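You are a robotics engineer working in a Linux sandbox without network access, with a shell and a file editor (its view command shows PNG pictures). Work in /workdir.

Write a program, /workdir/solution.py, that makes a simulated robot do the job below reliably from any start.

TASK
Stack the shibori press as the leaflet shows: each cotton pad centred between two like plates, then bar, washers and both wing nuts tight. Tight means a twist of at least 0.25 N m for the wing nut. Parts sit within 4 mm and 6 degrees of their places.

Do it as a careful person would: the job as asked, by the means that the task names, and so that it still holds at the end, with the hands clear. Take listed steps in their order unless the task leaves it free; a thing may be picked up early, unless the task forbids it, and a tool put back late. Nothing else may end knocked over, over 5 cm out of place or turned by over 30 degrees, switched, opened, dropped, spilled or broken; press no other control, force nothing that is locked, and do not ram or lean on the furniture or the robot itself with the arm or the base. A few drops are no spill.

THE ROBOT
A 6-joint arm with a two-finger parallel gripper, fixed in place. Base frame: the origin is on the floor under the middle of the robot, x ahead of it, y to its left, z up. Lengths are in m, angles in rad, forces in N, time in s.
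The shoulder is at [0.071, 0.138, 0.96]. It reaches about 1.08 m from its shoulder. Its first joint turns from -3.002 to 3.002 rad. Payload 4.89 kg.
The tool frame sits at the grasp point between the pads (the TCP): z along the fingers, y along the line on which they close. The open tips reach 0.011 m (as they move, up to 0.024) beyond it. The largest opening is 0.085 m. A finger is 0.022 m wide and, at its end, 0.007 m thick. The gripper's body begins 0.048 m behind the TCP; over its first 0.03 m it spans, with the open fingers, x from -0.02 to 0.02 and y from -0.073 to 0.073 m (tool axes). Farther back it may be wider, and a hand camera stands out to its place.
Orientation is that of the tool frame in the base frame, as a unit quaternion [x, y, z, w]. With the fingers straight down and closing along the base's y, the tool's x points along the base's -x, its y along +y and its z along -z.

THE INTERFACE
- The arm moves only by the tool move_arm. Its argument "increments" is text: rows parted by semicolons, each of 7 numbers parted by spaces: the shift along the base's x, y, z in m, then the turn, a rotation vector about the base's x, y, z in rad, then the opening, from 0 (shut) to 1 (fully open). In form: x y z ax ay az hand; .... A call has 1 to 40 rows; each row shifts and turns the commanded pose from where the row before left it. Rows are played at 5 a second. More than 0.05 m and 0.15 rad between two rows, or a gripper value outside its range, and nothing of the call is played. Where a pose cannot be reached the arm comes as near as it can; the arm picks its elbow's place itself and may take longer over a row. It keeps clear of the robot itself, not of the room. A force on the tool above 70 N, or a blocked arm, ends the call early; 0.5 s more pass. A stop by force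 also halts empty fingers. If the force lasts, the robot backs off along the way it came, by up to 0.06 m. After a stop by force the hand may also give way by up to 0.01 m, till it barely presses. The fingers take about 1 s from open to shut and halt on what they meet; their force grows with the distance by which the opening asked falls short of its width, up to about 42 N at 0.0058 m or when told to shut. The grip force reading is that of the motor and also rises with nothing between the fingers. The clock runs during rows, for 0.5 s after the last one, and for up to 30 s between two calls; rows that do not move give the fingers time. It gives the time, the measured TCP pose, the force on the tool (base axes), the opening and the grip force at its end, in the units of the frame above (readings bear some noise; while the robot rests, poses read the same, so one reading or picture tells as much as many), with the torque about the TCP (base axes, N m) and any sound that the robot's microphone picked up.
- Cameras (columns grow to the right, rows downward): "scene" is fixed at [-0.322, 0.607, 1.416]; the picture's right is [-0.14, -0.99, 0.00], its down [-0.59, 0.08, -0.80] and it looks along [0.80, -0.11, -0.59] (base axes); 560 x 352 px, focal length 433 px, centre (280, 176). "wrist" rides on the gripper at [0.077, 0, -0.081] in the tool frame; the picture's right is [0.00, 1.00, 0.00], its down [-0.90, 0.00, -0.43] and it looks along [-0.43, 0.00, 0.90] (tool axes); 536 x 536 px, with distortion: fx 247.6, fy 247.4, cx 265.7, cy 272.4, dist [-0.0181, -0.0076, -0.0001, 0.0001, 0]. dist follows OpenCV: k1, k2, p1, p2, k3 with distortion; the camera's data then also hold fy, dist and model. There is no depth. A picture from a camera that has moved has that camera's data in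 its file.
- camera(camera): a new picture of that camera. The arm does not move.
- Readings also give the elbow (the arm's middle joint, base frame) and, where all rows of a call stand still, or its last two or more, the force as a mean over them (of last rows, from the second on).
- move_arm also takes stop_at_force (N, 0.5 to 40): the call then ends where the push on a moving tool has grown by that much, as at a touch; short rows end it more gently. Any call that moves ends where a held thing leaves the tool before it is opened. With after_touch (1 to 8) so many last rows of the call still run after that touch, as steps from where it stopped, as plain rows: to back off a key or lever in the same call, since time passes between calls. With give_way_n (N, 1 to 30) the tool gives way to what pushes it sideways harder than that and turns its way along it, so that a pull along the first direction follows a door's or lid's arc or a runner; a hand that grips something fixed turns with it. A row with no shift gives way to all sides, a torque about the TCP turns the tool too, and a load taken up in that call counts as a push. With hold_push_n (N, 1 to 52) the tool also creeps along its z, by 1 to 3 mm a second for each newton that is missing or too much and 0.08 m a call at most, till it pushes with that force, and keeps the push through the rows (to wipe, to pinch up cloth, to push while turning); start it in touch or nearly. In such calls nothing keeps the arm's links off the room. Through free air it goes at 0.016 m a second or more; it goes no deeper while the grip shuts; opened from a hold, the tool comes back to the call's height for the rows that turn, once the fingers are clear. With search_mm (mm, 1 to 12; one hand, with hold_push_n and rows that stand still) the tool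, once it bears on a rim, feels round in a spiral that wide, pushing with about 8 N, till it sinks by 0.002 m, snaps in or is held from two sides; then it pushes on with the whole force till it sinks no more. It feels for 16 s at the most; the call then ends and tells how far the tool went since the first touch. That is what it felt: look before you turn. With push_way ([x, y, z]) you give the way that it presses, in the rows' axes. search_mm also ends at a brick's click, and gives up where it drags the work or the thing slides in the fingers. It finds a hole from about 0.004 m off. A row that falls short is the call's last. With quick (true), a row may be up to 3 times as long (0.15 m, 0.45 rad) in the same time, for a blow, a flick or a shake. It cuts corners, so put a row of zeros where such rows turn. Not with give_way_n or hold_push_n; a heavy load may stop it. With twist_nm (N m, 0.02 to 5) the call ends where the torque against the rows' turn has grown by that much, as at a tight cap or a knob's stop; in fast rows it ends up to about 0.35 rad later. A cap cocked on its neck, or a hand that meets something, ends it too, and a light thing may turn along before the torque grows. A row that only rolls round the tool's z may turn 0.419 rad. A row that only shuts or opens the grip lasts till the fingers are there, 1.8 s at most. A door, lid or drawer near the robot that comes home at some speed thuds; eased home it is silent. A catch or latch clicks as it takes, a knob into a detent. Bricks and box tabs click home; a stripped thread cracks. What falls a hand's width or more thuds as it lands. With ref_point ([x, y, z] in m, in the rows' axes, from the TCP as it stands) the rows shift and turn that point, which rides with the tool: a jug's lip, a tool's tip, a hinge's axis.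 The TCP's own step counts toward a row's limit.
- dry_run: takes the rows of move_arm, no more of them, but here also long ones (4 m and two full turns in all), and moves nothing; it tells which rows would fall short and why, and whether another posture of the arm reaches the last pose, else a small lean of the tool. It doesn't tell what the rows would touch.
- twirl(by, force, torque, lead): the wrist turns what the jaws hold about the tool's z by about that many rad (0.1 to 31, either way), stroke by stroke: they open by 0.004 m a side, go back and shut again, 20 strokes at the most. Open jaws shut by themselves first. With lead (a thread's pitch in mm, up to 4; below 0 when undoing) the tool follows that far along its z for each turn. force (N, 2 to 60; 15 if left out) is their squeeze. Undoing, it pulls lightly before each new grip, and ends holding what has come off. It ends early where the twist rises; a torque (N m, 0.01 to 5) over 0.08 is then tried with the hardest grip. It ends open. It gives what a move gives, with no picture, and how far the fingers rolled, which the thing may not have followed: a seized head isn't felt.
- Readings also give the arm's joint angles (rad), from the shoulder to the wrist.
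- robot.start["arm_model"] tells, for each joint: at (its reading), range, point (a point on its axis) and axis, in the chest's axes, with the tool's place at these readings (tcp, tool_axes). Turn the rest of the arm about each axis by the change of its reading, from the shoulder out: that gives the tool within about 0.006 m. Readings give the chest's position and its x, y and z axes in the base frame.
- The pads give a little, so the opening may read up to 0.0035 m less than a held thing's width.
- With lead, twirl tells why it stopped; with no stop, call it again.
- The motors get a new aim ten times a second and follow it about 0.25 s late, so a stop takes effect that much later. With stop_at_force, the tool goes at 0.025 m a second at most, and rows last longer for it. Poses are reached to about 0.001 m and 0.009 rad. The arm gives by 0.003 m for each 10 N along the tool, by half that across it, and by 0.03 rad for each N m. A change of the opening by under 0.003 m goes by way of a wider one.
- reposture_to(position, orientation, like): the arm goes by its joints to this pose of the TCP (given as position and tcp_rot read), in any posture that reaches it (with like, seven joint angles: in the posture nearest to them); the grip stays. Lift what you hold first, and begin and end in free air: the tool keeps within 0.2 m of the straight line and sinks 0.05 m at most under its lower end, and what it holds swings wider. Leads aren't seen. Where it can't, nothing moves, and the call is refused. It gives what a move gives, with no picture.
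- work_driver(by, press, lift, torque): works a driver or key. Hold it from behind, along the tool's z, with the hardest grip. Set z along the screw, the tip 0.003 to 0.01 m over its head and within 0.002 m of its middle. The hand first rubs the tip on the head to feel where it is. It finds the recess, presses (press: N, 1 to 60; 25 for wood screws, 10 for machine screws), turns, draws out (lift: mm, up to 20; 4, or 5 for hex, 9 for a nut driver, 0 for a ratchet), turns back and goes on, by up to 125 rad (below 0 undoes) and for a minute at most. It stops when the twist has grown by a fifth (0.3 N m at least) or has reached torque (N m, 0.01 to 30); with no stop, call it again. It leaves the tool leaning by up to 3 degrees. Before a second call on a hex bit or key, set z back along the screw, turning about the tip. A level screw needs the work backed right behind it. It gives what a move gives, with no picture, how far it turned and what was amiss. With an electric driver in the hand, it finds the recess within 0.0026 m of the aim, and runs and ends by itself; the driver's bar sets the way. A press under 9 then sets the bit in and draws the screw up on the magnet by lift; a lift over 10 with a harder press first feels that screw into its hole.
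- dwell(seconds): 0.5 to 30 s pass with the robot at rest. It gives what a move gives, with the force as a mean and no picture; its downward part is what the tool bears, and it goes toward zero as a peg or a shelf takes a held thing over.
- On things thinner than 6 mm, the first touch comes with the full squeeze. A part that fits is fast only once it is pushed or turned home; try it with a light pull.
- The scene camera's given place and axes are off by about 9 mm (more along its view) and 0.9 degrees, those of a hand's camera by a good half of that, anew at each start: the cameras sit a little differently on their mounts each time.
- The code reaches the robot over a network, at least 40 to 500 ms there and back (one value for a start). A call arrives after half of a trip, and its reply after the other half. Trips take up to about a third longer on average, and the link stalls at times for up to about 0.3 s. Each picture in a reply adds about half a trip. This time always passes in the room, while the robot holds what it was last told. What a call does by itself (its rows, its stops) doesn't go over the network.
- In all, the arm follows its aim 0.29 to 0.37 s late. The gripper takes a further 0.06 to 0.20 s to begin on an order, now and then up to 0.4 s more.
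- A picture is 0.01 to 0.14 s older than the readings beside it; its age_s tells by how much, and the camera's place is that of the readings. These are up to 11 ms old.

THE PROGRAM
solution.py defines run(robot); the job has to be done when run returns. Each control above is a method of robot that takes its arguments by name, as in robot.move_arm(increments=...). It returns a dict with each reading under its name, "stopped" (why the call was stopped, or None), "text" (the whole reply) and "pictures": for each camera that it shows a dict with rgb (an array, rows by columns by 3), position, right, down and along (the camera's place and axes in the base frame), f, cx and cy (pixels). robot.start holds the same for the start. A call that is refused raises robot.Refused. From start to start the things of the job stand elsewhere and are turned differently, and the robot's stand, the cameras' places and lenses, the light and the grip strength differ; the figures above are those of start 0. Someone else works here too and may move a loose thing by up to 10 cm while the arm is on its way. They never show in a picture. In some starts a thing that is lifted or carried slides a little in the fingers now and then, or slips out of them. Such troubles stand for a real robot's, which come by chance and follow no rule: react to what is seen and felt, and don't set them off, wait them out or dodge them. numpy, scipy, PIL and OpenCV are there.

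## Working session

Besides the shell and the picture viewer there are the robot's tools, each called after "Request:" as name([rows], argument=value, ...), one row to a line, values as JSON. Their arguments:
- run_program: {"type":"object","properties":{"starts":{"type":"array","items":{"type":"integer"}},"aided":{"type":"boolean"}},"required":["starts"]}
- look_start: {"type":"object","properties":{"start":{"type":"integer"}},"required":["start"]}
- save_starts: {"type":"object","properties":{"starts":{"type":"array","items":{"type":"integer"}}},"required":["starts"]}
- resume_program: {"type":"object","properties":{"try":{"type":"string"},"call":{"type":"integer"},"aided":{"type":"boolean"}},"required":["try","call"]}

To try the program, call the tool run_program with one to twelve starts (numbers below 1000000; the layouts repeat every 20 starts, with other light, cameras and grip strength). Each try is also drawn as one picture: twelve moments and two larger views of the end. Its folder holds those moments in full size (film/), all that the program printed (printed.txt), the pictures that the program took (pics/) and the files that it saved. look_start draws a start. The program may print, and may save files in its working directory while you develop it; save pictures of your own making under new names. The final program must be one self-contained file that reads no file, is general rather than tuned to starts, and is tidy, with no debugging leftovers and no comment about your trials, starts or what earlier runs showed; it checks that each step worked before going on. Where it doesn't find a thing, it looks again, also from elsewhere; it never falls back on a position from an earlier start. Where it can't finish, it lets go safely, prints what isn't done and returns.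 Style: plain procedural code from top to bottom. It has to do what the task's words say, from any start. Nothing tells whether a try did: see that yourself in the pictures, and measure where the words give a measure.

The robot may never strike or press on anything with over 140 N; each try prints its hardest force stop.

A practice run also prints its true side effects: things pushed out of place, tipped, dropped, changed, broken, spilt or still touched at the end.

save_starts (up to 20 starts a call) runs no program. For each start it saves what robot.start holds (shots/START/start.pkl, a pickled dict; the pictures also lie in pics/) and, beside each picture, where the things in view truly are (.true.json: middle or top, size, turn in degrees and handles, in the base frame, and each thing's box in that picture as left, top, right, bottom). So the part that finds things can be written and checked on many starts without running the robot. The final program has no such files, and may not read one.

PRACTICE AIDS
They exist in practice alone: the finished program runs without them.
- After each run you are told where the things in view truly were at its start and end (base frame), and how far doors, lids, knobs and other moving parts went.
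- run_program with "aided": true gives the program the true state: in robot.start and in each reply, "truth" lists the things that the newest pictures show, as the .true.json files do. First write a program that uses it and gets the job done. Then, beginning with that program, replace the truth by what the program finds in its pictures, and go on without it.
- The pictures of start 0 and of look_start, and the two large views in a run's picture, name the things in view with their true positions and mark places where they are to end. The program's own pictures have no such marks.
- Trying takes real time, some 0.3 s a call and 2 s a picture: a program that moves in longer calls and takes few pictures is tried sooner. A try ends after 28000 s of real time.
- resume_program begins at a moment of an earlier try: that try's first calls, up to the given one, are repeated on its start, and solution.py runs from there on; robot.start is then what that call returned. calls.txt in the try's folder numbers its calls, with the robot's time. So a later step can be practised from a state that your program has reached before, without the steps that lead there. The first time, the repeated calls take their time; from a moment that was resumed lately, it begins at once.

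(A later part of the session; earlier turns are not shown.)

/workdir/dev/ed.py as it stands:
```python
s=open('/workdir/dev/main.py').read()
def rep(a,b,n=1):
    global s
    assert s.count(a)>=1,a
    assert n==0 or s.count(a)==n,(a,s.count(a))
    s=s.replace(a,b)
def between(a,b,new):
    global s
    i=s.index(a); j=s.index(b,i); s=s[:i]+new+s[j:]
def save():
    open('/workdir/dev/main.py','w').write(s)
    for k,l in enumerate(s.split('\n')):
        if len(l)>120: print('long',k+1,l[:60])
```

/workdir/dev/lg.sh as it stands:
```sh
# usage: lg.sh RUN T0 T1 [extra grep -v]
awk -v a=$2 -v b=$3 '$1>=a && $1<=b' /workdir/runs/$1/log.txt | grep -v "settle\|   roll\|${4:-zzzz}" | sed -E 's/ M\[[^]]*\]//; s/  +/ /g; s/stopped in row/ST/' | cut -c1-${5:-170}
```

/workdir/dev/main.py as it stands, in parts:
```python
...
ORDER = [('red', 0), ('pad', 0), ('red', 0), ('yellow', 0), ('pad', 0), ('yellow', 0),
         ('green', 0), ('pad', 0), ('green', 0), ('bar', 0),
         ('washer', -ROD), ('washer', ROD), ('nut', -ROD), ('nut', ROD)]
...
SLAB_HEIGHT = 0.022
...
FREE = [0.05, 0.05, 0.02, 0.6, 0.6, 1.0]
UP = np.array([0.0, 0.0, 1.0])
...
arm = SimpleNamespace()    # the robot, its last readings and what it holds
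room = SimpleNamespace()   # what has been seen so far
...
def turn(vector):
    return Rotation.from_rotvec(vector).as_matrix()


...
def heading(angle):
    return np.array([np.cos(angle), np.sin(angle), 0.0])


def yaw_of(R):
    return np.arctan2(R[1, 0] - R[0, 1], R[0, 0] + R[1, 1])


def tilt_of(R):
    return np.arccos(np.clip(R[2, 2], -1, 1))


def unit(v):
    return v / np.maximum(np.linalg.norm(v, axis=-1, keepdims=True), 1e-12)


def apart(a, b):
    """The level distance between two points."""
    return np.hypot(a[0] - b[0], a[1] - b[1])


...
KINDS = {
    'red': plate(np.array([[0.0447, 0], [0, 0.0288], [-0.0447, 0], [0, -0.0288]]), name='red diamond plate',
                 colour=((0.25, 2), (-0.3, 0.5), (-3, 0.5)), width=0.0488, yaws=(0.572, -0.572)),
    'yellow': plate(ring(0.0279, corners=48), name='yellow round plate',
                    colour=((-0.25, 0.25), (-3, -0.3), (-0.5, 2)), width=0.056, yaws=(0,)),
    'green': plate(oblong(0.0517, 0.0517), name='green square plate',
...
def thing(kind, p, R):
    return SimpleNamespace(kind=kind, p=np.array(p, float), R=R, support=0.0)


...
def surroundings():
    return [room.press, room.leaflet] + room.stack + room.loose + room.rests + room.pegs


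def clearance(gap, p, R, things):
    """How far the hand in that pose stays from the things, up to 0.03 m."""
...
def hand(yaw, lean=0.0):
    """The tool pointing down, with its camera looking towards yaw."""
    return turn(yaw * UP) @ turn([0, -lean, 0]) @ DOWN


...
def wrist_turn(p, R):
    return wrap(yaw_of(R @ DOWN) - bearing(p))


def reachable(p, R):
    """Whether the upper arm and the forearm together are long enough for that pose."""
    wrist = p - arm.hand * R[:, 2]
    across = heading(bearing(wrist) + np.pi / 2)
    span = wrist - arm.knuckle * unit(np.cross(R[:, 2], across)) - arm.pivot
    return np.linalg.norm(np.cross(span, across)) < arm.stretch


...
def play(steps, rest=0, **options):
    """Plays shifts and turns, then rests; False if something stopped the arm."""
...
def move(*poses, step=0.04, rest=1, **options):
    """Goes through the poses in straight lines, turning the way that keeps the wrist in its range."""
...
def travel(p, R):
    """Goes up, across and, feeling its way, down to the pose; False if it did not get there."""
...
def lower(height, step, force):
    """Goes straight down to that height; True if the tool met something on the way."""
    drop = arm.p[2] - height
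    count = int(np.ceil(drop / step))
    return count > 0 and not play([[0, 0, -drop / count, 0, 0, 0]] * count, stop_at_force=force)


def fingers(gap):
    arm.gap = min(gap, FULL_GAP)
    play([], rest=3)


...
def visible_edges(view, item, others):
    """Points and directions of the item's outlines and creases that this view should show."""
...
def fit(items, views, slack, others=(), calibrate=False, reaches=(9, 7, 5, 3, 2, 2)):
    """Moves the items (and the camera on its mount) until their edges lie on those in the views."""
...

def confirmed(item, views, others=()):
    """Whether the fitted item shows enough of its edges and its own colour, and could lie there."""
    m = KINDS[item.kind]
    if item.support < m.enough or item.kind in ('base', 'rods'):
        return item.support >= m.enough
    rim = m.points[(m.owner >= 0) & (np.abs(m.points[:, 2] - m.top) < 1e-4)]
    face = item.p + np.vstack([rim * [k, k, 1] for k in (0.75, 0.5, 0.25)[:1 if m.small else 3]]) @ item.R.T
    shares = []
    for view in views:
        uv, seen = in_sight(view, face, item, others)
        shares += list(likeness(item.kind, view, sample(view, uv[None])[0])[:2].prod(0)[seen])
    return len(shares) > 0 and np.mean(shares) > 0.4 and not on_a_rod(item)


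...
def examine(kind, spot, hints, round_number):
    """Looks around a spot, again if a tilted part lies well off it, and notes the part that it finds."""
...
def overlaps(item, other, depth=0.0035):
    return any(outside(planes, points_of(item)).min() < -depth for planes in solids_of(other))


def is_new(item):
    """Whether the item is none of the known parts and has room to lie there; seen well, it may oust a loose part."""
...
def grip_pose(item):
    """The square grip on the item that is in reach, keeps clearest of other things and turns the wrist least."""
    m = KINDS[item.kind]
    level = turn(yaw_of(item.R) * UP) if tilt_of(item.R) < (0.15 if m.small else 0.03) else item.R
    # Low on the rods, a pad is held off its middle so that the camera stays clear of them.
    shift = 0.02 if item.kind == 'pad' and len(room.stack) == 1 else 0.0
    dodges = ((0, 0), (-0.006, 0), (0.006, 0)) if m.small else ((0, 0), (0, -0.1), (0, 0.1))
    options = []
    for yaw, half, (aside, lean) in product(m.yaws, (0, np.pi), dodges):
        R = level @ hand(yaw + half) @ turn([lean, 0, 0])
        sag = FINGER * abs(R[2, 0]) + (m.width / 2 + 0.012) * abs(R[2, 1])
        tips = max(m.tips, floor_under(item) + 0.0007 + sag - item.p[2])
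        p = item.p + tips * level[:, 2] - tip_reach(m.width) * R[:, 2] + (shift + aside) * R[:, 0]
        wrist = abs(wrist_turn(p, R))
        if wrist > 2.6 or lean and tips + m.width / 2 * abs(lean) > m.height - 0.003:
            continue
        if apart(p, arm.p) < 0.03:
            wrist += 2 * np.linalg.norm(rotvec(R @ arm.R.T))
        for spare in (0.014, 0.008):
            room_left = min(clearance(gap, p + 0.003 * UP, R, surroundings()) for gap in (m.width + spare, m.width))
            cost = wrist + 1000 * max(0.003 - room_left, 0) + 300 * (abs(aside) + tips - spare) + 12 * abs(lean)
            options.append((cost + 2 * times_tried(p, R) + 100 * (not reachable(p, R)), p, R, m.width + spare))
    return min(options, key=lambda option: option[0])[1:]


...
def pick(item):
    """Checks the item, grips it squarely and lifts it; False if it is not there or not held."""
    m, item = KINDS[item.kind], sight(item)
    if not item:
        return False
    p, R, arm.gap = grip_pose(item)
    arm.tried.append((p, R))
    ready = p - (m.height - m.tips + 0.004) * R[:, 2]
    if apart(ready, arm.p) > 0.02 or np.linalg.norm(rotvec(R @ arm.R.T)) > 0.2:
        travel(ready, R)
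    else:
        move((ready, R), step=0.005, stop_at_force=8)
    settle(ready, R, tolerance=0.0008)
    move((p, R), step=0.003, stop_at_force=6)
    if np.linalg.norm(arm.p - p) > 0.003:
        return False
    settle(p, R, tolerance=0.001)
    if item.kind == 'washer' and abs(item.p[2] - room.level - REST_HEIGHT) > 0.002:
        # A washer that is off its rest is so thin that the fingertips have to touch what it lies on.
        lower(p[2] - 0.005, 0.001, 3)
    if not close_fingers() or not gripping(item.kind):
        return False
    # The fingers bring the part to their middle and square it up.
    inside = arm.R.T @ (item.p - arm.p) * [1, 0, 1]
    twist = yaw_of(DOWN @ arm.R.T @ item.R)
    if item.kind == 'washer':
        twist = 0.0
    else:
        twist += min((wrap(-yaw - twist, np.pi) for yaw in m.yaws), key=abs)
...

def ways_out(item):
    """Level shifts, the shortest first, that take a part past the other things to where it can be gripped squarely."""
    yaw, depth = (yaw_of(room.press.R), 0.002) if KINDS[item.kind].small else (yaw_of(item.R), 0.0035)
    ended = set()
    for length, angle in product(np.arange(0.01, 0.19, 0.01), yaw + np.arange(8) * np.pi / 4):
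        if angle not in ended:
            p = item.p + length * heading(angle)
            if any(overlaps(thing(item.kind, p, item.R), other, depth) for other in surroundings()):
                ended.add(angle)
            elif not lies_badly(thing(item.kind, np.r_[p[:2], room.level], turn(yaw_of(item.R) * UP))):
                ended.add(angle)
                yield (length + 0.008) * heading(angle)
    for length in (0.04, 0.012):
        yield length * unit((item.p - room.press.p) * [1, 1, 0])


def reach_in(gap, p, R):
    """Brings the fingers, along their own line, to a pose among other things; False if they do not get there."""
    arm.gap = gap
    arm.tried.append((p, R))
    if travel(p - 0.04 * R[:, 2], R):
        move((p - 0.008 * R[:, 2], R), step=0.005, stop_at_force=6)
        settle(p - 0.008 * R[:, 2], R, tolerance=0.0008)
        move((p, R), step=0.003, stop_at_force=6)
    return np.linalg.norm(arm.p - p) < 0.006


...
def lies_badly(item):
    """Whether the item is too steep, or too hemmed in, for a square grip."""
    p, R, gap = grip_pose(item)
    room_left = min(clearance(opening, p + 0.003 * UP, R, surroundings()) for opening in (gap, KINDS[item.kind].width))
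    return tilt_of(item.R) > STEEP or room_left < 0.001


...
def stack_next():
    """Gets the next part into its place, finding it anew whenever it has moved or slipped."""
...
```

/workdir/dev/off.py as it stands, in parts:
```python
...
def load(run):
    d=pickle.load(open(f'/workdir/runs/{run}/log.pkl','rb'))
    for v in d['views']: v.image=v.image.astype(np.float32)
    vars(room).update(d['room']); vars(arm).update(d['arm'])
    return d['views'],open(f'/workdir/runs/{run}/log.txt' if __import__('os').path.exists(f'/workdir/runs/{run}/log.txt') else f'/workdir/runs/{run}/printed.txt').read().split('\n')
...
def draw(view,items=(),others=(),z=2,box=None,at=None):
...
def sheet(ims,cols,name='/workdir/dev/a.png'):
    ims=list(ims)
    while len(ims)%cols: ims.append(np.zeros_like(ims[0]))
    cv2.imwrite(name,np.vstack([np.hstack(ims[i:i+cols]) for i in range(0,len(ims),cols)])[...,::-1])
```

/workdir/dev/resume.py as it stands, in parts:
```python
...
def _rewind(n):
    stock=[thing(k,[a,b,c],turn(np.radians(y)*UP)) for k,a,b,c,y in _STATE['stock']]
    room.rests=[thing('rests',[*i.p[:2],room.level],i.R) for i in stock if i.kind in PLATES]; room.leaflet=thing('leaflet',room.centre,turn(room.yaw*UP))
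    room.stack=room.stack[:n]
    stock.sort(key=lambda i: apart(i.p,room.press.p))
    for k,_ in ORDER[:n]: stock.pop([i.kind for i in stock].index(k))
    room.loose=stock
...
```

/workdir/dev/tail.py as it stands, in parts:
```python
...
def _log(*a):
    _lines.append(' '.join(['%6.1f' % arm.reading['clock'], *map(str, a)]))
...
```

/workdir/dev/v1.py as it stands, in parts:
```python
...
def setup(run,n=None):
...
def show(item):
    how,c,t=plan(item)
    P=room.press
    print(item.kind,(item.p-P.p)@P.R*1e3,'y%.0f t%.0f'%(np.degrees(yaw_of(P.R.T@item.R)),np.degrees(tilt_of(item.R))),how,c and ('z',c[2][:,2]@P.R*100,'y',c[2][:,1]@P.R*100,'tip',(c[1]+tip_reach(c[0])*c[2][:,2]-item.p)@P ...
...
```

```bash
cd /workdir; cat runs/031_start54/log.txt | grep -v pic | cut -c1-180; sed -n '542,$p' runs/031_start54/calls.txt | head -30
```

```text
1444.6   lumps nut [(414, array([368.2, 559.4, 758.2]))]
1444.6    conf nut(362.8 554.6 761.4 y131.3 t120.9 s0.58) True
1444.6   EXAMINE nut [363. 555. 760.] 0 nut(362.8 554.6 761.4 y131.3 t120.9 s0.58) []
1444.6 STATE 12 nut(362.8 554.6 761.4 y131.3 t120.9 s0.58) nut(210.4 606.4 748.8 y-44.8 t0.0 s0.62)
1461.6    conf washer(474.1 311.2 874.8 y-131.0 t0.0 s0.47) True
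1465.5    settle [-0.2  0.1 -0. ] [-0.3 -0.1 -0.2] p[474.3 311.1 905.5] F[ 0.  -0.1  0.2] M[-0.01, -0.02, 0.03] gap37.9 
1467.1    settle [-0.5 -0.   0.4] [ 0.2  0.  -0.2] p[474.6 311.2 897.6] F[-0.4 -0.2  0.6] M[-0.01, 0.03, 0.0] gap37.9 
1468.8    lower True p[474.4 311.1 896.1] F[0.4 0.3 1.2] M[0.05, 0.0, 0.01] gap37.9 stopped in row 5: the force on the tool changed by as much a
1487.1 PICK FAILED washer(473.8 311.0 874.8 y-133.3 t0.0 s0.73) p[474.7 311.1 898.9] F[0.3 2.  2.7] M[0.05, -0.01, 0.02] gap7.4  none
1497.1    conf washer(473.8 311.5 874.8 y-135.5 t0.0 s0.52) True
1502.2    conf washer(474.0 311.7 874.8 y-135.8 t0.0 s0.43) False
1502.2    conf washer(473.9 311.7 874.8 y-129.0 t0.0 s0.42) False
1510.4    conf washer(474.0 311.7 874.8 y-131.4 t0.0 s0.81) True
1517.9    settle [-0.5 -0.1  0.3] [-0.2  0.1 -0. ] p[474.5 311.8 905.2] F[-0.5 -0.2 -0.8] M[0.05, 0.01, 0.01] gap37.6 
1519.5    settle [ 0.2  0.1 -0. ] [-0.2  0.1 -0. ] p[473.8 311.6 898. ] F[-1.  -0.4  0.2] M[0.0, 0.03, 0.0] gap37.6 
1521.5    lower False p[473.5 311.4 893.3] F[-0.8  0.2  0.2] M[-0.02, 0.0, 0.0] gap37.6 
1526.0 PICK FAILED washer(473.8 311.0 874.8 y-133.3 t0.0 s0.73) p[473.8 311.3 893.5] F[ 0.5 -0.3 -0.3] M[0.0, 0.0, -0.13] gap36.5  none
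1535.6    conf washer(473.6 311.2 874.8 y-139.0 t0.0 s0.45) False
1535.6    conf washer(473.6 311.2 874.8 y-127.2 t0.0 s0.43) False
1544.1    conf washer(473.6 311.4 874.8 y-133.2 t0.0 s0.83) True
1556.3    settle [ 0.5 -0.1  0.4] [-0.3  0.  -0.1] p[473.1 311.5 905.1] F[ 0.   0.5 -0.2] M[-0.02, -0.01, 0.02] gap37.8 
1559.1    settle [ 0.4 -0.2  0.3] [ 0.2  0.1 -0.1] p[473.2 311.6 897.7] F[ 0.3 -0.6  0.1] M[0.01, 0.0, -0.03] gap37.8 
1560.8    lower True p[473.3 311.4 895.9] F[ 0.7 -0.6  1.2] M[0.01, -0.02, 0.01] gap38.4 stopped in row 5: the force on the tool changed by as much a
1573.6 PICK FAILED washer(473.8 311.0 874.8 y-133.3 t0.0 s0.73) p[473.9 311.4 898.7] F[-0.3 -0.1  3.5] M[-0.01, 0.0, -0.03] gap7.6  none
1583.7    conf washer(474.6 311.1 874.8 y-122.5 t0.0 s0.53) True
1588.3    conf washer(474.9 310.9 874.8 y-123.8 t0.0 s0.58) True
1592.2    settle [ 0.4  0.2 -0.2] [0.1 0.1 0.1] p[474.5 310.7 905.7] F[-0.4 -0.3 -1. ] M[0.01, 0.0, 0.01] gap38.4 
1593.8    settle [ 0.2 -0.   0.7] [0.1 0.1 0.1] p[474.7 310.9 897.3] F[ 0.3 -0.3 -0.2] M[0.0, -0.05, -0.01] gap38.4 
1595.4    lower True p[474.5 310.8 896.2] F[0.5 0.3 1.3] M[-0.02, -0.04, 0.0] gap38.4 stopped in row 5: the force on the tool changed by as much a
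1609.6 PICK FAILED washer(473.8 311.0 874.8 y-133.3 t0.0 s0.73) p[474.4 310.6 898.3] F[-6.2 -3.1  3.9] M[-0.03, 0.12, 0.0] gap7.5  none
542 1433.8 s move_arm
543 1433.9 s camera
544 1437.4 s move_arm
545 1437.5 s camera
546 1441.0 s move_arm
547 1441.1 s camera
548 1444.6 s move_arm
549 1444.7 s camera
550 1459.2 s move_arm
551 1461.6 s move_arm
552 1461.7 s camera
553 1464.3 s move_arm
554 1465.5 s move_arm
555 1467.1 s move_arm
556 1468.8 s move_arm
557 1470.4 s move_arm
558 1472.6 s move_arm
559 1474.2 s move_arm
560 1476.2 s move_arm
561 1478.0 s move_arm
562 1479.1 s move_arm
563 1480.9 s move_arm
564 1487.1 s move_arm
565 1488.9 s move_arm
566 1490.5 s move_arm
567 1491.8 s move_arm
568 1494.7 s move_arm
569 1497.1 s move_arm
570 1497.2 s camera
571 1499.8 s move_arm
```

```bash
cd /workdir/dev; python3 - <<'EOF'
from ed import *
rep("""    arm.tried.append((p, R))
    ready =""","""    misses = sum(apart(p, spot) < 0.01 for spot, _ in arm.tried)
    arm.tried.append((p, R))
    ready =""")
rep("""        # A washer that is off its rest is so thin that the fingertips have to touch what it lies on.
        lower(p[2] - 0.005, 0.001, 3)
""","""        # A washer that is off its peg is so thin that the fingertips have to press on what it lies on.
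        if lower(p[2] - 0.005, 0.001, 3):
            play([[0, 0, -0.0015, 0, 0, 0]] * min(misses, 2))
""")
save()
EOF
python3 resume.py 025_start54 b5.py; cd ..; python3 -c "import solution"
```

```text
(no output)
```

Request:
resume_program(try="025_start54", call=541)

```text
start 54: the program ran to its end; ended at 1598 s after 87 calls; force stops 0; side effects: none; picture: runs/032_start54/film.png
truly, at the start (base frame, m): press base middle [0.522, 0.362, 0.824], turned 47.0 degrees; red diamond plate middle [0.288, 0.479, 0.762], turned -45.0 degrees; pleated cotton pad middle [0.625, -0.015, 0.756], turned -135.0 degrees; red diamond plate middle [0.525, 0.094, 0.762], turned -45.0 degrees; yellow round plate middle [0.362, 0.553, 0.762], turned -45.0 degrees; pleated cotton pad middle [0.709, 0.068, 0.756], turned -135.0 degrees; yellow round plate middle [0.674, 0.242, 0.762], turned -45.0 degrees; green square plate middle [0.214, 0.405, 0.762], turned -45.0 degrees; pleated cotton pad middle [0.792, 0.152, 0.756], turned -135.0 degrees; green square plate middle [0.599, 0.168, 0.762], turned -45.0 degrees; clamp bar middle [0.366, 0.267, 0.756], turned -22.0 degrees; steel washer middle [0.108, 0.504, 0.759], turned 135.0 degrees; steel washer middle [0.157, 0.553, 0.759], turned 135.0 degrees; wing nut middle [0.21, 0.606, 0.759], turned 135.0 degrees; wing nut middle [0.276, 0.668, 0.759], turned -132.0 degrees; tie-dyed t-shirt middle [0.198, 0.83, 0.772], its own corners (two of the hem, then the upper outer ends) [[0.139, 0.883, 0.741], [0.196, 0.838, 0.741], [0.163, 0.726, 0.741], [0.214, 0.924, 0.741]], the middle of its top edge [0.241, 0.755, 0.745], 21% lying open
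truly, at the end (base frame, m): press base middle [0.522, 0.362, 0.824], turned 47.0 degrees; red diamond plate middle [0.522, 0.363, 0.775], turned -134.0 degrees; pleated cotton pad middle [0.524, 0.365, 0.845], turned -134.0 degrees; red diamond plate middle [0.521, 0.361, 0.797], turned 47.0 degrees; yellow round plate middle [0.523, 0.363, 0.826], turned -134.0 degrees; pleated cotton pad middle [0.522, 0.362, 0.815], turned -134.0 degrees; yellow round plate middle [0.522, 0.363, 0.805], turned 46.0 degrees; green square plate middle [0.522, 0.363, 0.856], turned -133.0 degrees; pleated cotton pad middle [0.521, 0.361, 0.786], turned -133.0 degrees; green square plate middle [0.522, 0.362, 0.834], turned 46.0 degrees; clamp bar middle [0.522, 0.363, 0.867], turned 47.0 degrees; steel washer middle [0.475, 0.311, 0.876], turned 40.0 degrees; steel washer middle [0.57, 0.414, 0.876], turned 24.0 degrees; wing nut middle [0.21, 0.606, 0.759], turned 135.0 degrees; wing nut middle [0.37, 0.561, 0.756], turned -46.0 degrees; press board middle [0.449, 0.329, 0.751], turned -45.0 degrees
[]
end 1597.6 ['1485.9 PICK FAILED washe', '1526.7 PICK FAILED washe', '1562.7 PICK FAILED washe', '1593.1 PICK FAILED washe']
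```

```bash
cd /workdir/dev; python3 - <<'EOF'
from ed import *
rep("""    misses = sum(apart(p, spot) < 0.01 for spot, _ in arm.tried)
""","")
rep("""        # A washer that is off its peg is so thin that the fingertips have to press on what it lies on.
        if lower(p[2] - 0.005, 0.001, 3):
            play([[0, 0, -0.0015, 0, 0, 0]] * min(misses, 2))
""","""        # A washer that is off its peg is so thin that the fingertips have to touch what it lies on.
        lower(p[2] - 0.005, 0.001, 3)
""")
save()
EOF
cat > b5.py <<'EOF'
class _Next(Exception): pass
_SPOTS={'washer':[(0.012,-0.044,None),(0.114,0.0,None),(0.02,0.0,None),(-0.03,0.069,None),(0.075,0.035,None),(-0.045,0.0,None)],
        'nut':[(-0.066,0.034,(0,2)),(0.02,-0.044,(1,3)),(0.07,-0.034,(0,2)),(-0.02,-0.066,(1,3))]}
def _put(kind,x,y,yaws):
    P=room.press; best=None
    for z in np.arange(0.004,0.2,0.004):
        for k,lean in product(yaws or range(4),(0,0.15,-0.15)):
            R=hand(yaw_of(P.R)+k*np.pi/2,lean)
            p=P.p+P.R@[x,y,z+0.022*(abs(x)<0.11 and abs(y)<0.06)]-R@arm.held.p
            if best is None and abs(wrist_turn(p,R))<2.4 and reachable(p,R) and (abs(y)>0.02 or abs(x)>0.1 or z>0.106) and all(clearance(arm.reading['finger_gap']+0.012,p+u*UP,R,surroundings())>0.003 for u in (0,0.02,0.04,0.06,0.1)): best=p,R
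        if best: break
    travel(*best); _log('PUT',x,y,z); fingers(arm.reading['finger_gap']+0.012); arm.held=None
    move((np.r_[arm.p[:2],room.level+0.21],arm.R),step=0.01)
    examine(kind,P.p+P.R@[x,y,0],[],0)
    if room.loose and room.loose[0].kind==kind: _log('LIES',P.R.T@(room.loose[0].p-P.p)*1e3)
_place1=place
def place(index):
    kind=ORDER[index][0]
    if _SPOTS.get(kind):
        _put(kind,*_SPOTS[kind].pop(0)); raise _Next
    return _place1(index)
def run_down(*a): pass
def body():
    _rewind(11); room.loose=[x for x in room.loose if x.kind!='washer']
    examine('washer',arm.p,[],0)
    _log('STATE',len(room.stack),*map(_t,room.loose))
    while len(room.stack)<13:
        try: stack_next()
        except _Next: pass
EOF
python3 resume.py 029_start52 b5.py; cd ..; python3 -c "import solution"; awk '$2>1212 && $2<1226' runs/029_start52/calls.txt
```

```text
530 1215.0 s move_arm
531 1216.9 s move_arm
532 1218.7 s move_arm
533 1219.6 s move_arm
534 1220.8 s move_arm
535 1225.2 s move_arm
536 1225.2 s camera
```

Request:
resume_program(try="029_start52", call=534)

```text
start 52: the program ran to its end; ended at 2220 s after 367 calls; force stops 0; side effects: none; picture: runs/033_start52/film.png
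truly, at the start (base frame, m): press base middle [0.579, 0.412, 0.824], turned 137.0 degrees; red diamond plate middle [0.394, 0.514, 0.762], turned -45.0 degrees; pleated cotton pad middle [0.732, 0.02, 0.756], turned -135.0 degrees; red diamond plate middle [0.631, 0.129, 0.762], turned -45.0 degrees; yellow round plate middle [0.468, 0.589, 0.762], turned -45.0 degrees; pleated cotton pad middle [0.815, 0.104, 0.756], turned -135.0 degrees; yellow round plate middle [0.78, 0.278, 0.762], turned -45.0 degrees; green square plate middle [0.32, 0.44, 0.762], turned -45.0 degrees; pleated cotton pad middle [0.898, 0.187, 0.756], turned -135.0 degrees; green square plate middle [0.705, 0.203, 0.762], turned -45.0 degrees; clamp bar middle [0.483, 0.292, 0.756], turned -45.0 degrees; steel washer middle [0.214, 0.539, 0.759], turned 135.0 degrees; steel washer middle [0.263, 0.589, 0.759], turned 135.0 degrees; wing nut middle [0.316, 0.642, 0.759], turned 135.0 degrees; wing nut middle [0.366, 0.691, 0.759], turned 135.0 degrees
truly, at the end (base frame, m): press base middle [0.579, 0.412, 0.824], turned 138.0 degrees; red diamond plate middle [0.579, 0.412, 0.775], turned -42.0 degrees; pleated cotton pad middle [0.58, 0.412, 0.845], turned 137.0 degrees; red diamond plate middle [0.578, 0.412, 0.797], turned -43.0 degrees; yellow round plate middle [0.579, 0.413, 0.805], turned -43.0 degrees; pleated cotton pad middle [0.579, 0.413, 0.786], turned -42.0 degrees; yellow round plate middle [0.579, 0.413, 0.826], turned -42.0 degrees; green square plate middle [0.579, 0.413, 0.856], turned -43.0 degrees; pleated cotton pad middle [0.58, 0.412, 0.815], turned 137.0 degrees; green square plate middle [0.58, 0.412, 0.834], turned -43.0 degrees; clamp bar middle [0.578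, 0.413, 0.867], turned -42.0 degrees; steel washer middle [0.528, 0.459, 0.876], turned 55.0 degrees; wing nut middle [0.316, 0.642, 0.759], turned 135.0 degrees; wing nut middle [0.366, 0.691, 0.759], turned 135.0 degrees; shibori press leaflet middle [0.763, 0.573, 0.873], turned -44.0 degrees; press board middle [0.555, 0.364, 0.751], turned -45.0 degrees
the washer could not be put in its place
[]
end 2219.3 ['1388.4 PICK FAILED washe']
```

```bash
cd /workdir; sh dev/lg.sh 033_start52 0 1800 'pic\|settle\|conf\|clearest [0-9]* None' 200 | head -90
```

```text
1235.8 EXAMINE washer [573.5 389.4 953. ] 0 washer(542.1 354.7 748.3 y-58.8 t0.0 s0.81) []
1235.8 STATE 11 washer(542.1 354.7 748.3 y-58.8 t0.0 s0.81) nut(316.2 642.0 748.3 y-44.8 t0.0 s0.00) nut(365.8 691.6 748.3 y-45.4 t0.0 s0.00)
1235.8 clearest 134 (0, array([536.3, 348.2, 779. ]), array([ 20. , 21.8, -95.5]))
1261.0 reach_in True p[537.5 348.4 779.6] F[0.7 0. 0.2] gap0.0 
1262.5 lower True p[536.9 348.9 776.1] F[-0.4 0.1 0.4] gap0.0 ST 5: the force on the tool changed by as much a
1269.5 drag None p[517.7 327.7 775.8] F[-0.3 -0.7 0.7] gap0.0 
1269.5 shift_aside None p[517.7 327.7 775.8] F[-0.3 -0.7 0.7] gap0.0 
1289.9 EXAMINE washer [510.5 322.1 951.7] 4 washer(522.2 331.6 748.3 y-50.5 t0.0 s0.64) []
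1321.5 lower True p[523.4 331.1 771.8] F[-0.8 -0.4 0.2] gap38.4 ST 5: the force on the tool changed by as much a
1345.7 PUT 0.012 -0.044 0.05600000000000001
1363.9 EXAMINE washer [558.1 371.7 748.3] 10 washer(556.1 371.3 770.3 y-40.4 t0.0 s0.50) []
1363.9 LIES [ 10.7 -45.6 22. ]
1388.4 PICK FAILED washer(556.1 371.3 770.3 y-40.4 t0.0 s0.50) p[549.8 350.4 955.2] F[-0.1 0. 0.8] gap84.9 none
1401.4 EXAMINE washer [549.8 350.4 955.2] 17 None []
1463.0 EXAMINE washer [579. 412.2 748.3] 27 washer(555.8 371.4 772.4 y-49.9 t3.9 s0.59) []
1463.0 AGAIN washer 1 washer(555.8 371.4 772.4 y-49.9 t3.9 s0.59) nut(316.2 642.0 748.3 y-44.8 t0.0 s0.00) nut(365.8 691.6 748.3 y-45.4 t0.0 s0.00)
1463.0 clearest 201 (0, array([550.5, 364.8, 802.9]), array([ 0., 0., -100.]))
1492.3 reach_in True p[550.3 366. 803.6] F[ 0.3 -0.7 -0.8] gap0.1 
1494.0 lower True p[550.2 365.3 797.9] F[0.6 0.3 0.7] gap0.1 ST 6: the force on the tool changed by as much a
1502.5 drag None p[518.4 329.3 784.7] F[-0.5 0.5 0.1] gap0.1 
1502.5 shift_aside None p[518.4 329.3 784.7] F[-0.5 0.5 0.1] gap0.1 
1521.4 EXAMINE washer [518.8 329.8 952.5] 31 None []
1577.0 EXAMINE washer [579. 412.2 748.3] 41 None []
1577.0 AGAIN washer 2 nut(316.2 642.0 748.3 y-44.8 t0.0 s0.00) nut(365.8 691.6 748.3 y-45.4 t0.0 s0.00)
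1634.0 EXAMINE washer [579. 412.2 748.3] 51 None []
1634.0 AGAIN washer 3 nut(316.2 642.0 748.3 y-44.8 t0.0 s0.00) nut(365.8 691.6 748.3 y-45.4 t0.0 s0.00)
1697.1 EXAMINE washer [579. 412.2 748.3] 61 None []
1697.1 AGAIN washer 4 nut(316.2 642.0 748.3 y-44.8 t0.0 s0.00) nut(365.8 691.6 748.3 y-45.4 t0.0 s0.00)
1753.2 EXAMINE washer [579. 412.2 748.3] 71 None []
1753.2 AGAIN washer 5 nut(316.2 642.0 748.3 y-44.8 t0.0 s0.00) nut(365.8 691.6 748.3 y-45.4 t0.0 s0.00)
```

```bash
cd /workdir/dev; cat > v5.py <<'EOF'
from off import *
V,L=load('033_start52'); P=room.press
at=P.p+P.R@[0.011,-0.065,0.01]
sheet([draw(V[i],z=3,box=(400,400),at=at) for i in (15,16,31,32,33,34,42,43,44)],3)
print('\n'.join(l[:160] for l in L if l and 1363<float(l[:6])<1402))
EOF
python3 v5.py
```

```text
1363.9    pic 13
1363.9    conf washer(527.5 459.4 874.3 y-43.4 t0.0 s0.72) True
1363.9    conf washer(556.1 371.3 770.3 y-40.4 t0.0 s0.50) True
1363.9   EXAMINE washer [558.1 371.7 748.3] 10 washer(556.1 371.3 770.3 y-40.4 t0.0 s0.50) []
1363.9 LIES [ 10.7 -45.6  22. ]
1380.3    pic 14
1380.3    conf washer(556.4 371.8 770.3 y-40.3 t0.0 s0.43) False
1380.3    conf washer(556.4 371.8 770.3 y-40.3 t0.0 s0.43) False
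1384.5    pic 15
1388.4    pic 16
1388.4    conf washer(555.7 371.5 770.3 y-39.4 t0.0 s0.32) False
1388.4    conf washer(555.6 371.5 770.3 y-40.1 t0.0 s0.32) False
1388.4 PICK FAILED washer(556.1 371.3 770.3 y-40.4 t0.0 s0.50) p[549.8 350.4 955.2] F[-0.1  0.   0.8] M[0.01, -0.02, -0.01] gap84.9  none
1390.9    pic 17
1394.4    pic 18
1397.9    pic 19
1401.4    pic 20
1401.4    conf washer(527.3 459.5 874.3 y-54.9 t0.0 s0.66) True
1401.4    conf washer(556.0 371.5 770.3 y-49.3 t0.0 s0.42) False
1401.4    conf washer(675.6 380.2 770.3 y-48.4 t0.0 s0.17) False
1401.4    conf washer(682.8 357.1 737.6 y-50.2 t7.4 s0.10) False
1401.4    conf washer(627.5 275.6 874.3 y-33.9 t0.0 s0.08) False
1401.4    conf washer(678.5 347.5 754.8 y-40.0 t24.2 s0.07) False
1401.4   EXAMINE washer [549.8 350.4 955.2] 17 None []
```

View /workdir/dev/a.png

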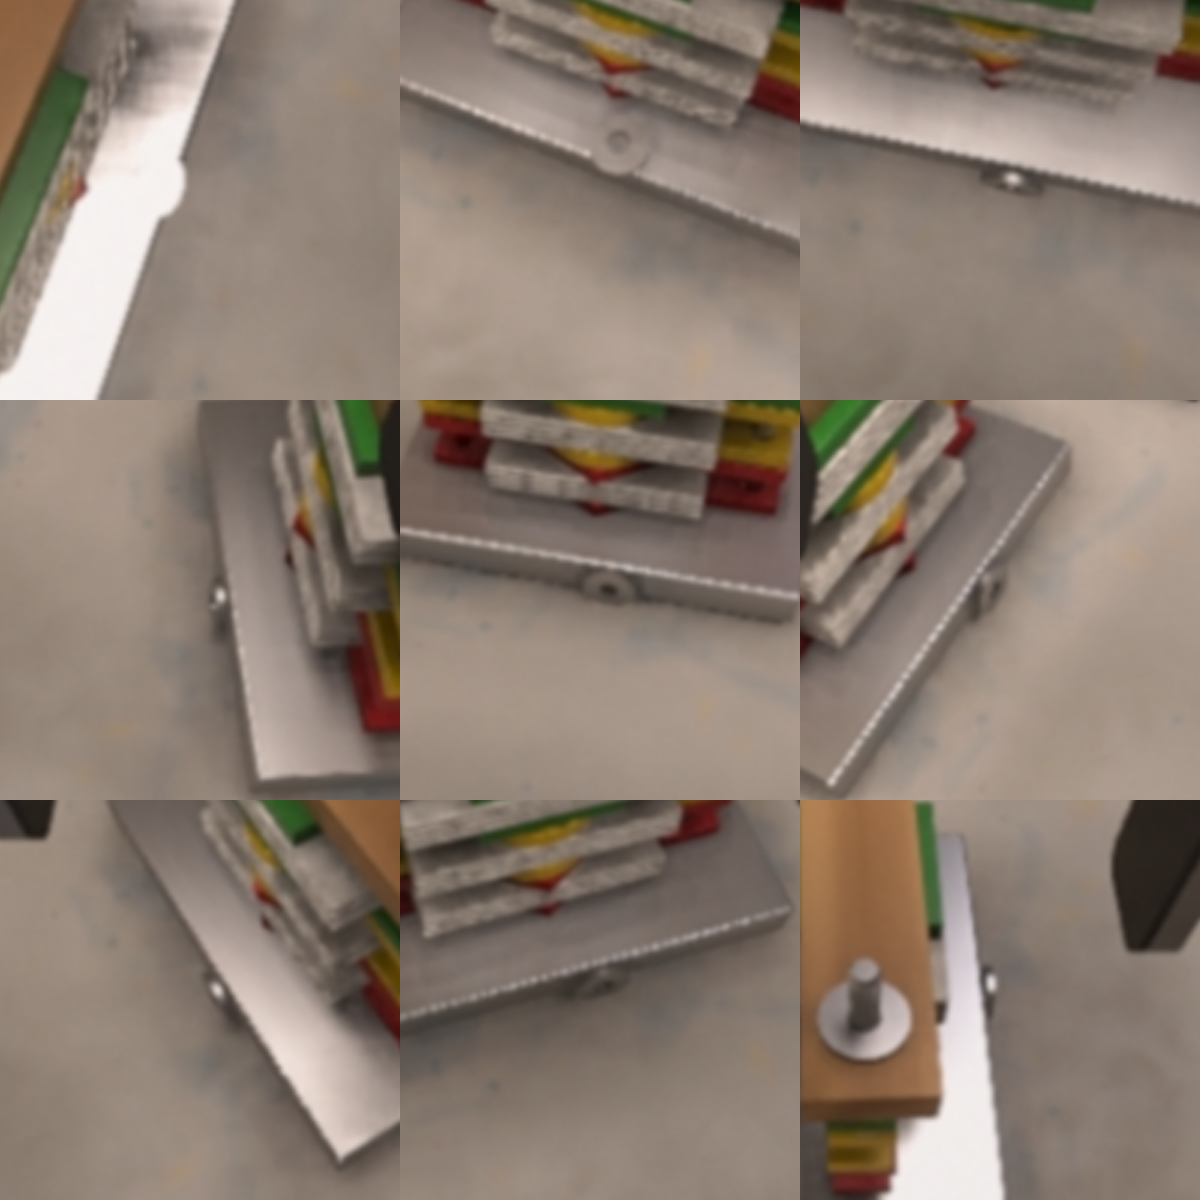

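```bash
cd /workdir/dev; cat > v6.py <<'EOF'
from off import *
import time,sys,glob
def propped():
    poses = []
    for (half, floor), k, tilt in product((((0.1, 0.055), 0), ((0.05, 0.028), SLAB_HEIGHT)), range(4), (1.0, 1.3)):
        R = room.press.R @ turn(k * np.pi / 2 * UP)
        for x in np.arange(-half[k % 2], half[k % 2], 0.005):
            p = room.press.p + R @ [x, -half[1 - k % 2] - 0.012 * np.cos(tilt), floor + 0.012 * np.sin(tilt)]
            poses.append(thing('washer', p, R @ turn([tilt, 0, 0])))
    return poses
def test(views,name):
    known=[room.press]+room.stack+room.loose; P=room.press
    t=time.time(); G=propped()
    for g in G: fit([g],views,FREE,known,reaches=(3,2))
    G.sort(key=lambda g:-g.support); out=[]
    for g in G[:12]: fit([g],views,FREE,known,reaches=(3,2,2))
    for g in sorted(G[:12],key=lambda g:-g.support):
        if all(np.linalg.norm(g.p-o.p)>0.006 for o in out): out.append(g)
    print(name,' | '.join('%s t%.0f s%.2f %s'%((g.p-P.p)@P.R*1e3,np.degrees(tilt_of(g.R)),g.support,is_new(g)) for g in out[:3]),'%.0fs'%(time.time()-t),flush=True)
    return out
if __name__=='__main__':
    V,L=load('033_start52')
    for i in (17,31,41,51,61): test(V[i:i+4],i)
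    for run in ('029_start51','029_start53','029_start58','029_start61','029_start62','029_start66'):
        V,L=load(run); test(V[-4:],run)
EOF
python3 v6.py; cd ..; grep -h "conf washer" runs/0{14,17,18,19,20,21,22,23,24,25,29,33}_*/log.txt 2>/dev/null | awk '$5>768.5 && $5<773 && $7=="t0.0"{print $8,$3,$4}' | sort | uniq | awk '{printf "%s ", $0}' | cut -c1-2500
```

```text
17 [65.2 59.8  9.3] t57 s0.65 True | [74.5 59.5  9.7] t57 s0.65 True | [48.5 -9.9 23.8] t90 s0.36 False 6s
31 [ 13.9 -57.3  13. ] t91 s0.57 True | [-104.7    0.3    4.6] t67 s0.47 True | [-104.6  -34.3    5.8] t67 s0.42 True 6s
41 [90.8 54.2 11.5] t78 s0.72 True | [53.4 35.1 32.6] t83 s0.68 True | [41.6 35.  32.3] t83 s0.59 True 7s
51 [-42.3  48.7  27.5] t80 s0.35 False | [-53.1  48.8  28.4] t78 s0.34 True | [-21.2  49.2  25.6] t80 s0.29 True 6s
61 [-28.1  48.3  32.7] t79 s0.80 True | [ 7.6 53.2  7.7] t78 s0.70 True | [-17.8  48.2  32.1] t80 s0.42 True 6s
029_start51 [-110.7  -15.4    9.1] t61 s0.94 True | [-110.6   26.     7.1] t61 s0.93 True | [-108.2   -4.3   13. ] t61 s0.93 True 7s
029_start53 [-65.1  53.7  14.4] t78 s0.72 True | [-56.8  53.7  13.8] t78 s0.70 True | [-78.3  53.9  13.1] t78 s0.67 True 6s
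029_start58 [ 58.8  62.9 -10.6] t77 s0.78 False | [51.  62.5 -9.1] t77 s0.76 False | [ 79.4  63.9 -13.8] t76 s0.69 False 6s
029_start61 [-111.1   57.    -6.9] t66 s0.84 False | [-46.5  55.2  11.3] t78 s0.37 True | [81.3 56.   6.3] t81 s0.30 True 7s
029_start62 [ 6.9 30.1 32.8] t95 s0.62 True | [31.  57.1 -2. ] t81 s0.59 False | [105.   -9.9  10.2] t54 s0.49 True 7s
029_start66 [ 70.6  70.3 -28.3] t76 s0.56 False | [ 79.   70.8 -30.2] t75 s0.52 False | [ 66.4  64.5 -10.8] t69 s0.51 False 7s
s0.16) washer(420.5 593.0 s0.17) washer(492.4 634.0 s0.17) washer(675.6 380.2 s0.18) washer(483.4 486.3 s0.18) washer(485.1 439.4 s0.18) washer(539.6 503.4 s0.18) washer(539.9 503.7 s0.19) washer(542.5 500.9 s0.19) washer(549.4 495.3 s0.19) washer(671.0 383.2 s0.19) washer(671.2 382.5 s0.20) washer(484.4 437.4 s0.20) washer(670.8 383.6 s0.20) washer(670.9 383.1 s0.21) washer(493.3 634.7 s0.23) washer(541.3 502.1 s0.23) washer(541.5 501.7 s0.25) washer(541.5 502.1 s0.25) washer(541.7 501.6 s0.26) washer(541.4 501.9 s0.32) washer(555.6 371.5 s0.32) washer(555.7 371.5 s0.39) washer(469.3 507.5 s0.42) washer(469.5 505.8 s0.42) washer(469.8 505.8 s0.42) washer(470.0 506.1 s0.42) washer(556.0 371.5 s0.43) washer(556.4 371.8 s0.44) washer(469.0 507.0 s0.44) washer(469.2 507.1 s0.44) washer(469.4 505.9 s0.45) washer(469.7 505.8 s0.45) washer(470.2 506.0 s0.46) washer(470.1 506.0 s0.50) washer(469.7 506.1 s0.50) washer(556.1 371.3 
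```

```bash
cd /workdir/dev; cat > v7.py <<'EOF'
from v6 import *
def facing(g,views): return [v for v in views if unit(v.eye-g.p)@g.R[:,2]>0.45]
def test(views,name):
    known=[room.press]+room.stack+room.loose; P=room.press
    t=time.time(); G=[]
    for g in propped():
        vs=facing(g,views)
        if len(vs)>=2:
            fit([g],vs,[0.002,0.002,0.001,0.1,0.1,0.1],known,reaches=(3,2,2)); g.vs=vs
            g.n=[len(visible_edges(v,g,known)[0]) for v in vs]; G.append(g)
    G.sort(key=lambda g:-g.support); out=[]
    for g in G:
        if all(np.linalg.norm(g.p-o.p)>0.006 for o in out): out.append(g)
    print(name,' | '.join('%s t%.0f s%.2f %s %s'%((g.p-P.p)@P.R*1e3,np.degrees(tilt_of(g.R)),g.support,g.n,is_new(g)) for g in out[:3]),'%.0fs'%(time.time()-t),flush=True)
    return out
V,L=load('033_start52')
for i in (17,31,41,51,61,71,81,91): test(V[i:i+4],i)
for run in ('029_start51','029_start53','029_start58','029_start61','029_start62','029_start66'):
    V,L=load(run); test(V[-4:],run)
EOF
python3 v7.py
```

```text
17 [  5.9 -30.5  33.6] t78 s0.23 [50, 50, 50] True | [ 25.3 -31.7  33.5] t75 s0.19 [50, 50] True | [-29.4 -31.4  33.6] t75 s0.18 [50, 50] True 3s
31 [ 13.7 -57.7  11.2] t78 s0.48 [50, 50] True | [  5.6 -56.6  11.9] t74 s0.37 [50, 50] True | [ -1.7 -56.5  11.8] t74 s0.35 [50, 50] True 4s
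41 [ 14.7 -60.4  10.1] t58 s0.16 [50, 50] True | [-55.1 -16.9  32.1] t57 s0.15 [40, 14] True | [ 19.1 -35.4  32. ] t59 s0.15 [50, 50] True 1s
51 [ 14.2 -60.6  10.1] t57 s0.24 [50, 50] True | [ 29.7 -35.4  32. ] t58 s0.12 [50, 50] True | [ 24.9 -62.6  10.1] t60 s0.12 [50, 50] True 1s
61 [ 14.6 -60.3  10.3] t58 s0.23 [50, 50] True | [ -0.5 -59.2  10.2] t54 s0.18 [50, 50] True | [ -9.4 -35.4  32. ] t59 s0.15 [50, 50] True 1s
71 [ 14.6 -60.5  10.2] t57 s0.21 [50, 50] True | [ 10.2 -35.8  31.9] t60 s0.18 [50, 50] True | [ 29.3 -59.4  10.3] t55 s0.18 [50, 50] True 1s
81 [ 14.  -60.3  10.2] t57 s0.23 [50, 50] True | [ 29.2 -59.4  10.3] t54 s0.16 [50, 50] True | [ 20.4 -60.8  10.2] t56 s0.16 [50, 50] True 1s
91 [ 14.8 -60.5  10.1] t57 s0.20 [50, 50] True | [ 24.8 -60.4  10.2] t57 s0.15 [50, 50] True | [-10.5 -35.3  32.1] t59 s0.14 [50, 50] True 1s
029_start51 [55.6 26.6 32.1] t56 s0.09 [50, 34] True | [55.4 17.2 32.1] t56 s0.08 [42, 18] True 0s
029_start53 [-90.3 -59.2  10.3] t55 s0.15 [50, 50] True | [ 45.  -59.3  10.3] t54 s0.14 [50, 50] True | [  4.4 -33.5  32.1] t56 s0.13 [50, 50, 50] True 1s
029_start58 [ 85.3 -59.8  10.3] t54 s0.12 [50, 50] True | [ 74.9 -59.1  10.2] t54 s0.12 [50, 50] True | [-85.  -59.7  10.2] t56 s0.11 [50, 50] True 1s
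029_start61 [51.7 16.3 33.7] t74 s0.21 [39, 0] True | [-14.5 -33.7  32.2] t57 s0.20 [50, 50] True | [54.2 22.7 33.4] t76 s0.20 [50, 0] True 2s
029_start62 [ 30.3 -30.   33.8] t73 s0.34 [50, 50] True | [-19.6 -30.6  33.7] t80 s0.32 [50, 50] True | [-30.2 -30.   33.7] t74 s0.31 [50, 50] True 3s
029_start66 [-80.8 -59.3  10.3] t55 s0.15 [50, 50] True | [ 45.1 -59.7  10.3] t55 s0.12 [50, 50] True | [-90.1 -59.5  10.3] t54 s0.11 [50, 50] True 1s
```

```bash
cd /workdir/dev; python3 - <<'EOF'
from ed import *
rep("""def confirmed(item, views, others=()):""",'''def on_slab(p):
    """Whether a point lies on the base's slab, a little inside its edges."""
    return bool(room.press) and (abs((p - room.press.p) @ room.press.R - SLAB_HEIGHT * UP) < [0.097, 0.052, 0.004]).all()


def confirmed(item, views, others=()):''')
rep("""    if item.support < m.enough or item.kind in ('base', 'rods'):
        return item.support >= m.enough
""","""    # Steel on steel shows its edges less clearly.
    enough = m.enough - 0.1 * (item.kind == 'washer' and on_slab(item.p))
    if item.support < enough or item.kind in ('base', 'rods'):
        return item.support >= enough
""")
rep("""    level = turn(yaw_of(item.R) * UP) if tilt_of(item.R) < (0.15 if m.small else 0.03) else item.R
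""","""    facing = yaw_of(room.press.R if item.kind == 'washer' else item.R)
    level = turn(facing * UP) if tilt_of(item.R) < (0.15 if m.small else 0.03) else item.R
""")
between("def ways_out(","def reach_in(",'''def ways_out(item):
    """Level shifts, the shortest first, that take a part past the other things to where it can be gripped squarely."""
    small, ended = KINDS[item.kind].small, set()
    yaw, depth, step = (yaw_of(room.press.R), 0.002, 0.004) if small else (yaw_of(item.R), 0.0035, 0.01)
    for length, angle in product(np.arange(step, 0.19, step), yaw + np.arange(8) * np.pi / 4):
        if angle not in ended:
            p, beyond = item.p + np.outer((length, length + step), heading(angle))
            height = p[2] if small and on_slab(beyond) else room.level
            if any(overlaps(thing(item.kind, p, item.R), other, depth) for other in surroundings()):
                ended.add(angle)
            elif not lies_badly(thing(item.kind, np.r_[p[:2], height], turn(yaw_of(item.R) * UP))):
                ended.add(angle)
                yield beyond - item.p
    for length in (0.04, 0.012):
        yield length * unit((item.p - room.press.p) * [1, 1, 0])


''')
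save()
EOF
cat > v4.py <<'EOF'
from v1 import *
for run in ('029_start52','029_start66'):
  setup(run,11); P=room.press
  for x,y,z in ((0,0,126),(11,-45,22),(11,-40,22),(40,-38,22),(70,-24,22),(80,-40,22),(85,35,22),(-20,42,22),(-70,25,22),(95,-15,22),(11,-67,0),(112,0,0)):
    it=thing('washer',P.p+P.R@np.array([x,y,z])/1e3,turn(room.yaw*UP)); show(it)
EOF
python3 v4.py | sed 's/array//g'
```

```text
long 594     return bool(room.press) and (abs((p - room.press.p) @ ro
washer [ -0.  -0. 126.] y-3 t0 square None 0.2s
washer [ 11. -45.  22.] y-3 t0 square None 0.2s
washer [ 11. -40.  22.] y-3 t0 drag #0 [-0. -8.  0.] ('z', ([ -0. ,  56.5, -82.5]), 'y', ([ 0. , 82.5, 56.5]), 'tip', ([-5.6, -0.5, 10. ]), 'room 4.6') 5.8s
washer [ 40. -38.  22.] y-3 t0 drag #0 [  0. -12.   0.] ('z', ([ -0. ,  56.5, -82.5]), 'y', ([ 0. , 82.5, 56.5]), 'tip', ([ 0.5, -2.6, 10. ]), 'room 4.5') 7.7s
washer [ 70. -24.  22.] y-3 t0 drag #0 [-25.5 -25.5   0. ] ('z', ([ -0. ,  56.5, -82.5]), 'y', ([ 0. , 82.5, 56.5]), 'tip', ([ 6.3,  0.2, 10. ]), 'room 4.5') 13.8s
washer [ 80. -40.  22.] y-3 t0 drag #0 [-11.3 -11.3   0. ] ('z', ([ -0. ,  56.5, -82.5]), 'y', ([-100.,    0.,    0.]), 'tip', ([ 0. ,  9.1, 12.2]), 'room 4.9') 9.8s
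washer [85. 35. 22.] y-3 t0 drag #0 [28.3 28.3 -0. ] ('z', ([-39.9, -39.9, -82.5]), 'y', ([-70.7,  70.7,  -0. ]), 'tip', ([-6.4, -6.4, 12.2]), 'room 3.7') 18.5s
washer [-20.  42.  22.] y-3 t0 drag #0 [-0. 44. -0.] ('z', ([ 39.9, -39.9, -82.5]), 'y', ([-58.4,  58.4, -56.5]), 'tip', ([ 3.6,  4.3, 10. ]), 'room 3.8') 20.3s
washer [-70.  25.  22.] y-3 t0 drag #0 [ 0. 56. -0.] ('z', ([ 29.6, -53.9, -78.8]), 'y', ([-95.5, -16.7, -24.4]), 'tip', ([ 6.2,  0.5, 13.9]), 'room 3.8') 19.3s
washer [ 95. -15.  22.] y-3 t0 drag #0 [  0. -36.   0.] ('z', ([-39.9,  39.9, -82.5]), 'y', ([-58.4,  58.4,  56.5]), 'tip', ([ 2.2, -1.5, 10. ]), 'room 4.1') 15.1s
washer [ 11. -67.  -0.] y-3 t0 drag #0 [  0. -20.   0.] ('z', ([ -0. ,  29.6, -95.5]), 'y', ([ 0. , 95.5, 29.6]), 'tip', ([ 0.5, -1.7,  8.1]), 'room 5.1') 8.2s
washer [112.   0.   0.] y-3 t0 drag #0 [40. -0. -0.] ('z', ([-56.5,  -0. , -82.5]), 'y', ([-82.5,   0. ,  56.5]), 'tip', ([-0.2,  6.3, 10. ]), 'room 4.2') 13.7s
washer [ -0.   0. 126.] y-0 t0 square None 0.2s
washer [ 11. -45.  22.] y-0 t0 square None 0.2s
washer [ 11. -40.  22.] y-0 t0 drag #0 [ 0. -8.  0.] ('z', ([ -0. ,  56.5, -82.5]), 'y', ([ 0. , 82.5, 56.5]), 'tip', ([-5.3, -0.7, 10. ]), 'room 4.6') 6.8s
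washer [ 40. -38.  22.] y-0 t0 drag #0 [  0. -12.   0.] ('z', ([ -0. ,  56.5, -82.5]), 'y', ([ 0. , 82.5, 56.5]), 'tip', ([ 0.8, -2.6, 10. ]), 'room 4.5') 9.2s
washer [ 70. -24.  22.] y-0 t0 drag #0 [-25.5 -25.5   0. ] ('z', ([ -0. ,  56.5, -82.5]), 'y', ([ 0. , 82.5, 56.5]), 'tip', ([ 6.5,  0.4, 10. ]), 'room 4.3') 15.9s
washer [ 80. -40.  22.] y-0 t0 drag #0 [-11.3 -11.3   0. ] ('z', ([ -0. ,  56.5, -82.5]), 'y', ([-100.,    0.,    0.]), 'tip', ([ 0. ,  9.1, 12.2]), 'room 4.9') 10.0s
washer [85. 35. 22.] y-0 t0 drag #0 [28.3 28.3 -0. ] ('z', ([-29.6, -28.2, -91.3]), 'y', ([-95.5,   8.7,  28.2]), 'tip', ([-6.7, -9.9, 11.2]), 'room 3.8') 18.4s
washer [-20.  42.  22.] y-0 t0 drag #0 [-0. 44. -0.] ('z', ([  -0.,   -0., -100.]), 'y', ([-100.,    0.,    0.]), 'tip', ([-0.8,  8.4,  6. ]), 'room 1.5') 19.4s
washer [-70.  25.  22.] y-0 t0 drag #0 [-39.6  39.6  -0. ] ('z', ([ 29.6, -53.9, -78.8]), 'y', ([-95.5, -16.7, -24.4]), 'tip', ([ 5.9,  0.4, 13.9]), 'room 3.7') 19.5s
washer [ 95. -15.  22.] y-0 t0 drag #0 [  0. -36.   0.] ('z', ([-56.5,  -0. , -82.5]), 'y', ([-82.5,   0. ,  56.5]), 'tip', ([ 2.6,  0.8, 10. ]), 'room 4.8') 18.2s
washer [ 11. -67.  -0.] y-0 t0 drag #0 [  0. -20.   0.] ('z', ([ -0. ,  29.6, -95.5]), 'y', ([ 0. , 95.5, 29.6]), 'tip', ([ 0.8, -1.7,  8.1]), 'room 5.0') 9.3s
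washer [112.  -0.   0.] y-0 t0 drag #0 [40. -0. -0.] ('z', ([-56.5,  -0. , -82.5]), 'y', ([-82.5,   0. ,  56.5]), 'tip', ([ 2.6,  0.8, 10. ]), 'room 7.0') 16.1s
```

```bash
cd /workdir/dev; python3 - <<'EOF'
from ed import *
rep("""    return bool(room.press) and (abs((p - room.press.p) @ room.press.R - SLAB_HEIGHT * UP) < [0.097, 0.052, 0.004]).all()
""","""    return room.press and (abs((p - room.press.p) @ room.press.R - SLAB_HEIGHT * UP) < [0.097, 0.052, 0.004]).all()
""")
rep("""    enough = m.enough - 0.1 * (item.kind == 'washer' and on_slab(item.p))
""","""    enough = m.enough - (0.1 if item.kind == 'washer' and on_slab(item.p) else 0)
""")
save()
EOF
cat > v8.py <<'EOF'
from v1 import *
for run in ('029_start52','029_start54'):
  setup(run,11); P=room.press; print(run,(room.centre-P.p)@P.R*1e3)
  for y in (49,42,35,28,-28,-35,-42,-49):
    print('%4d'%y,''.join('.' if lies_badly(thing('washer',P.p+P.R@np.array([x,y,22])/1e3,np.eye(3))) else '#' for x in range(-94,95,8)))
EOF
python3 v8.py
```

```text
029_start52 [ 14.3 -59.1  -0. ]
  49 ........................
  42 ........................
  35 ........................
  28 ........................
 -28 ........................
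 -35 ........................
 -42 ........................
 -49 ...#..######.#####...#..
029_start54 [ 81.7 -30.8  -0. ]
  49 ........................
  42 ........................
  35 ........................
  28 ........................
 -28 ........................
 -35 ........................
 -42 ........................
 -49 ......######.#####...#..
```

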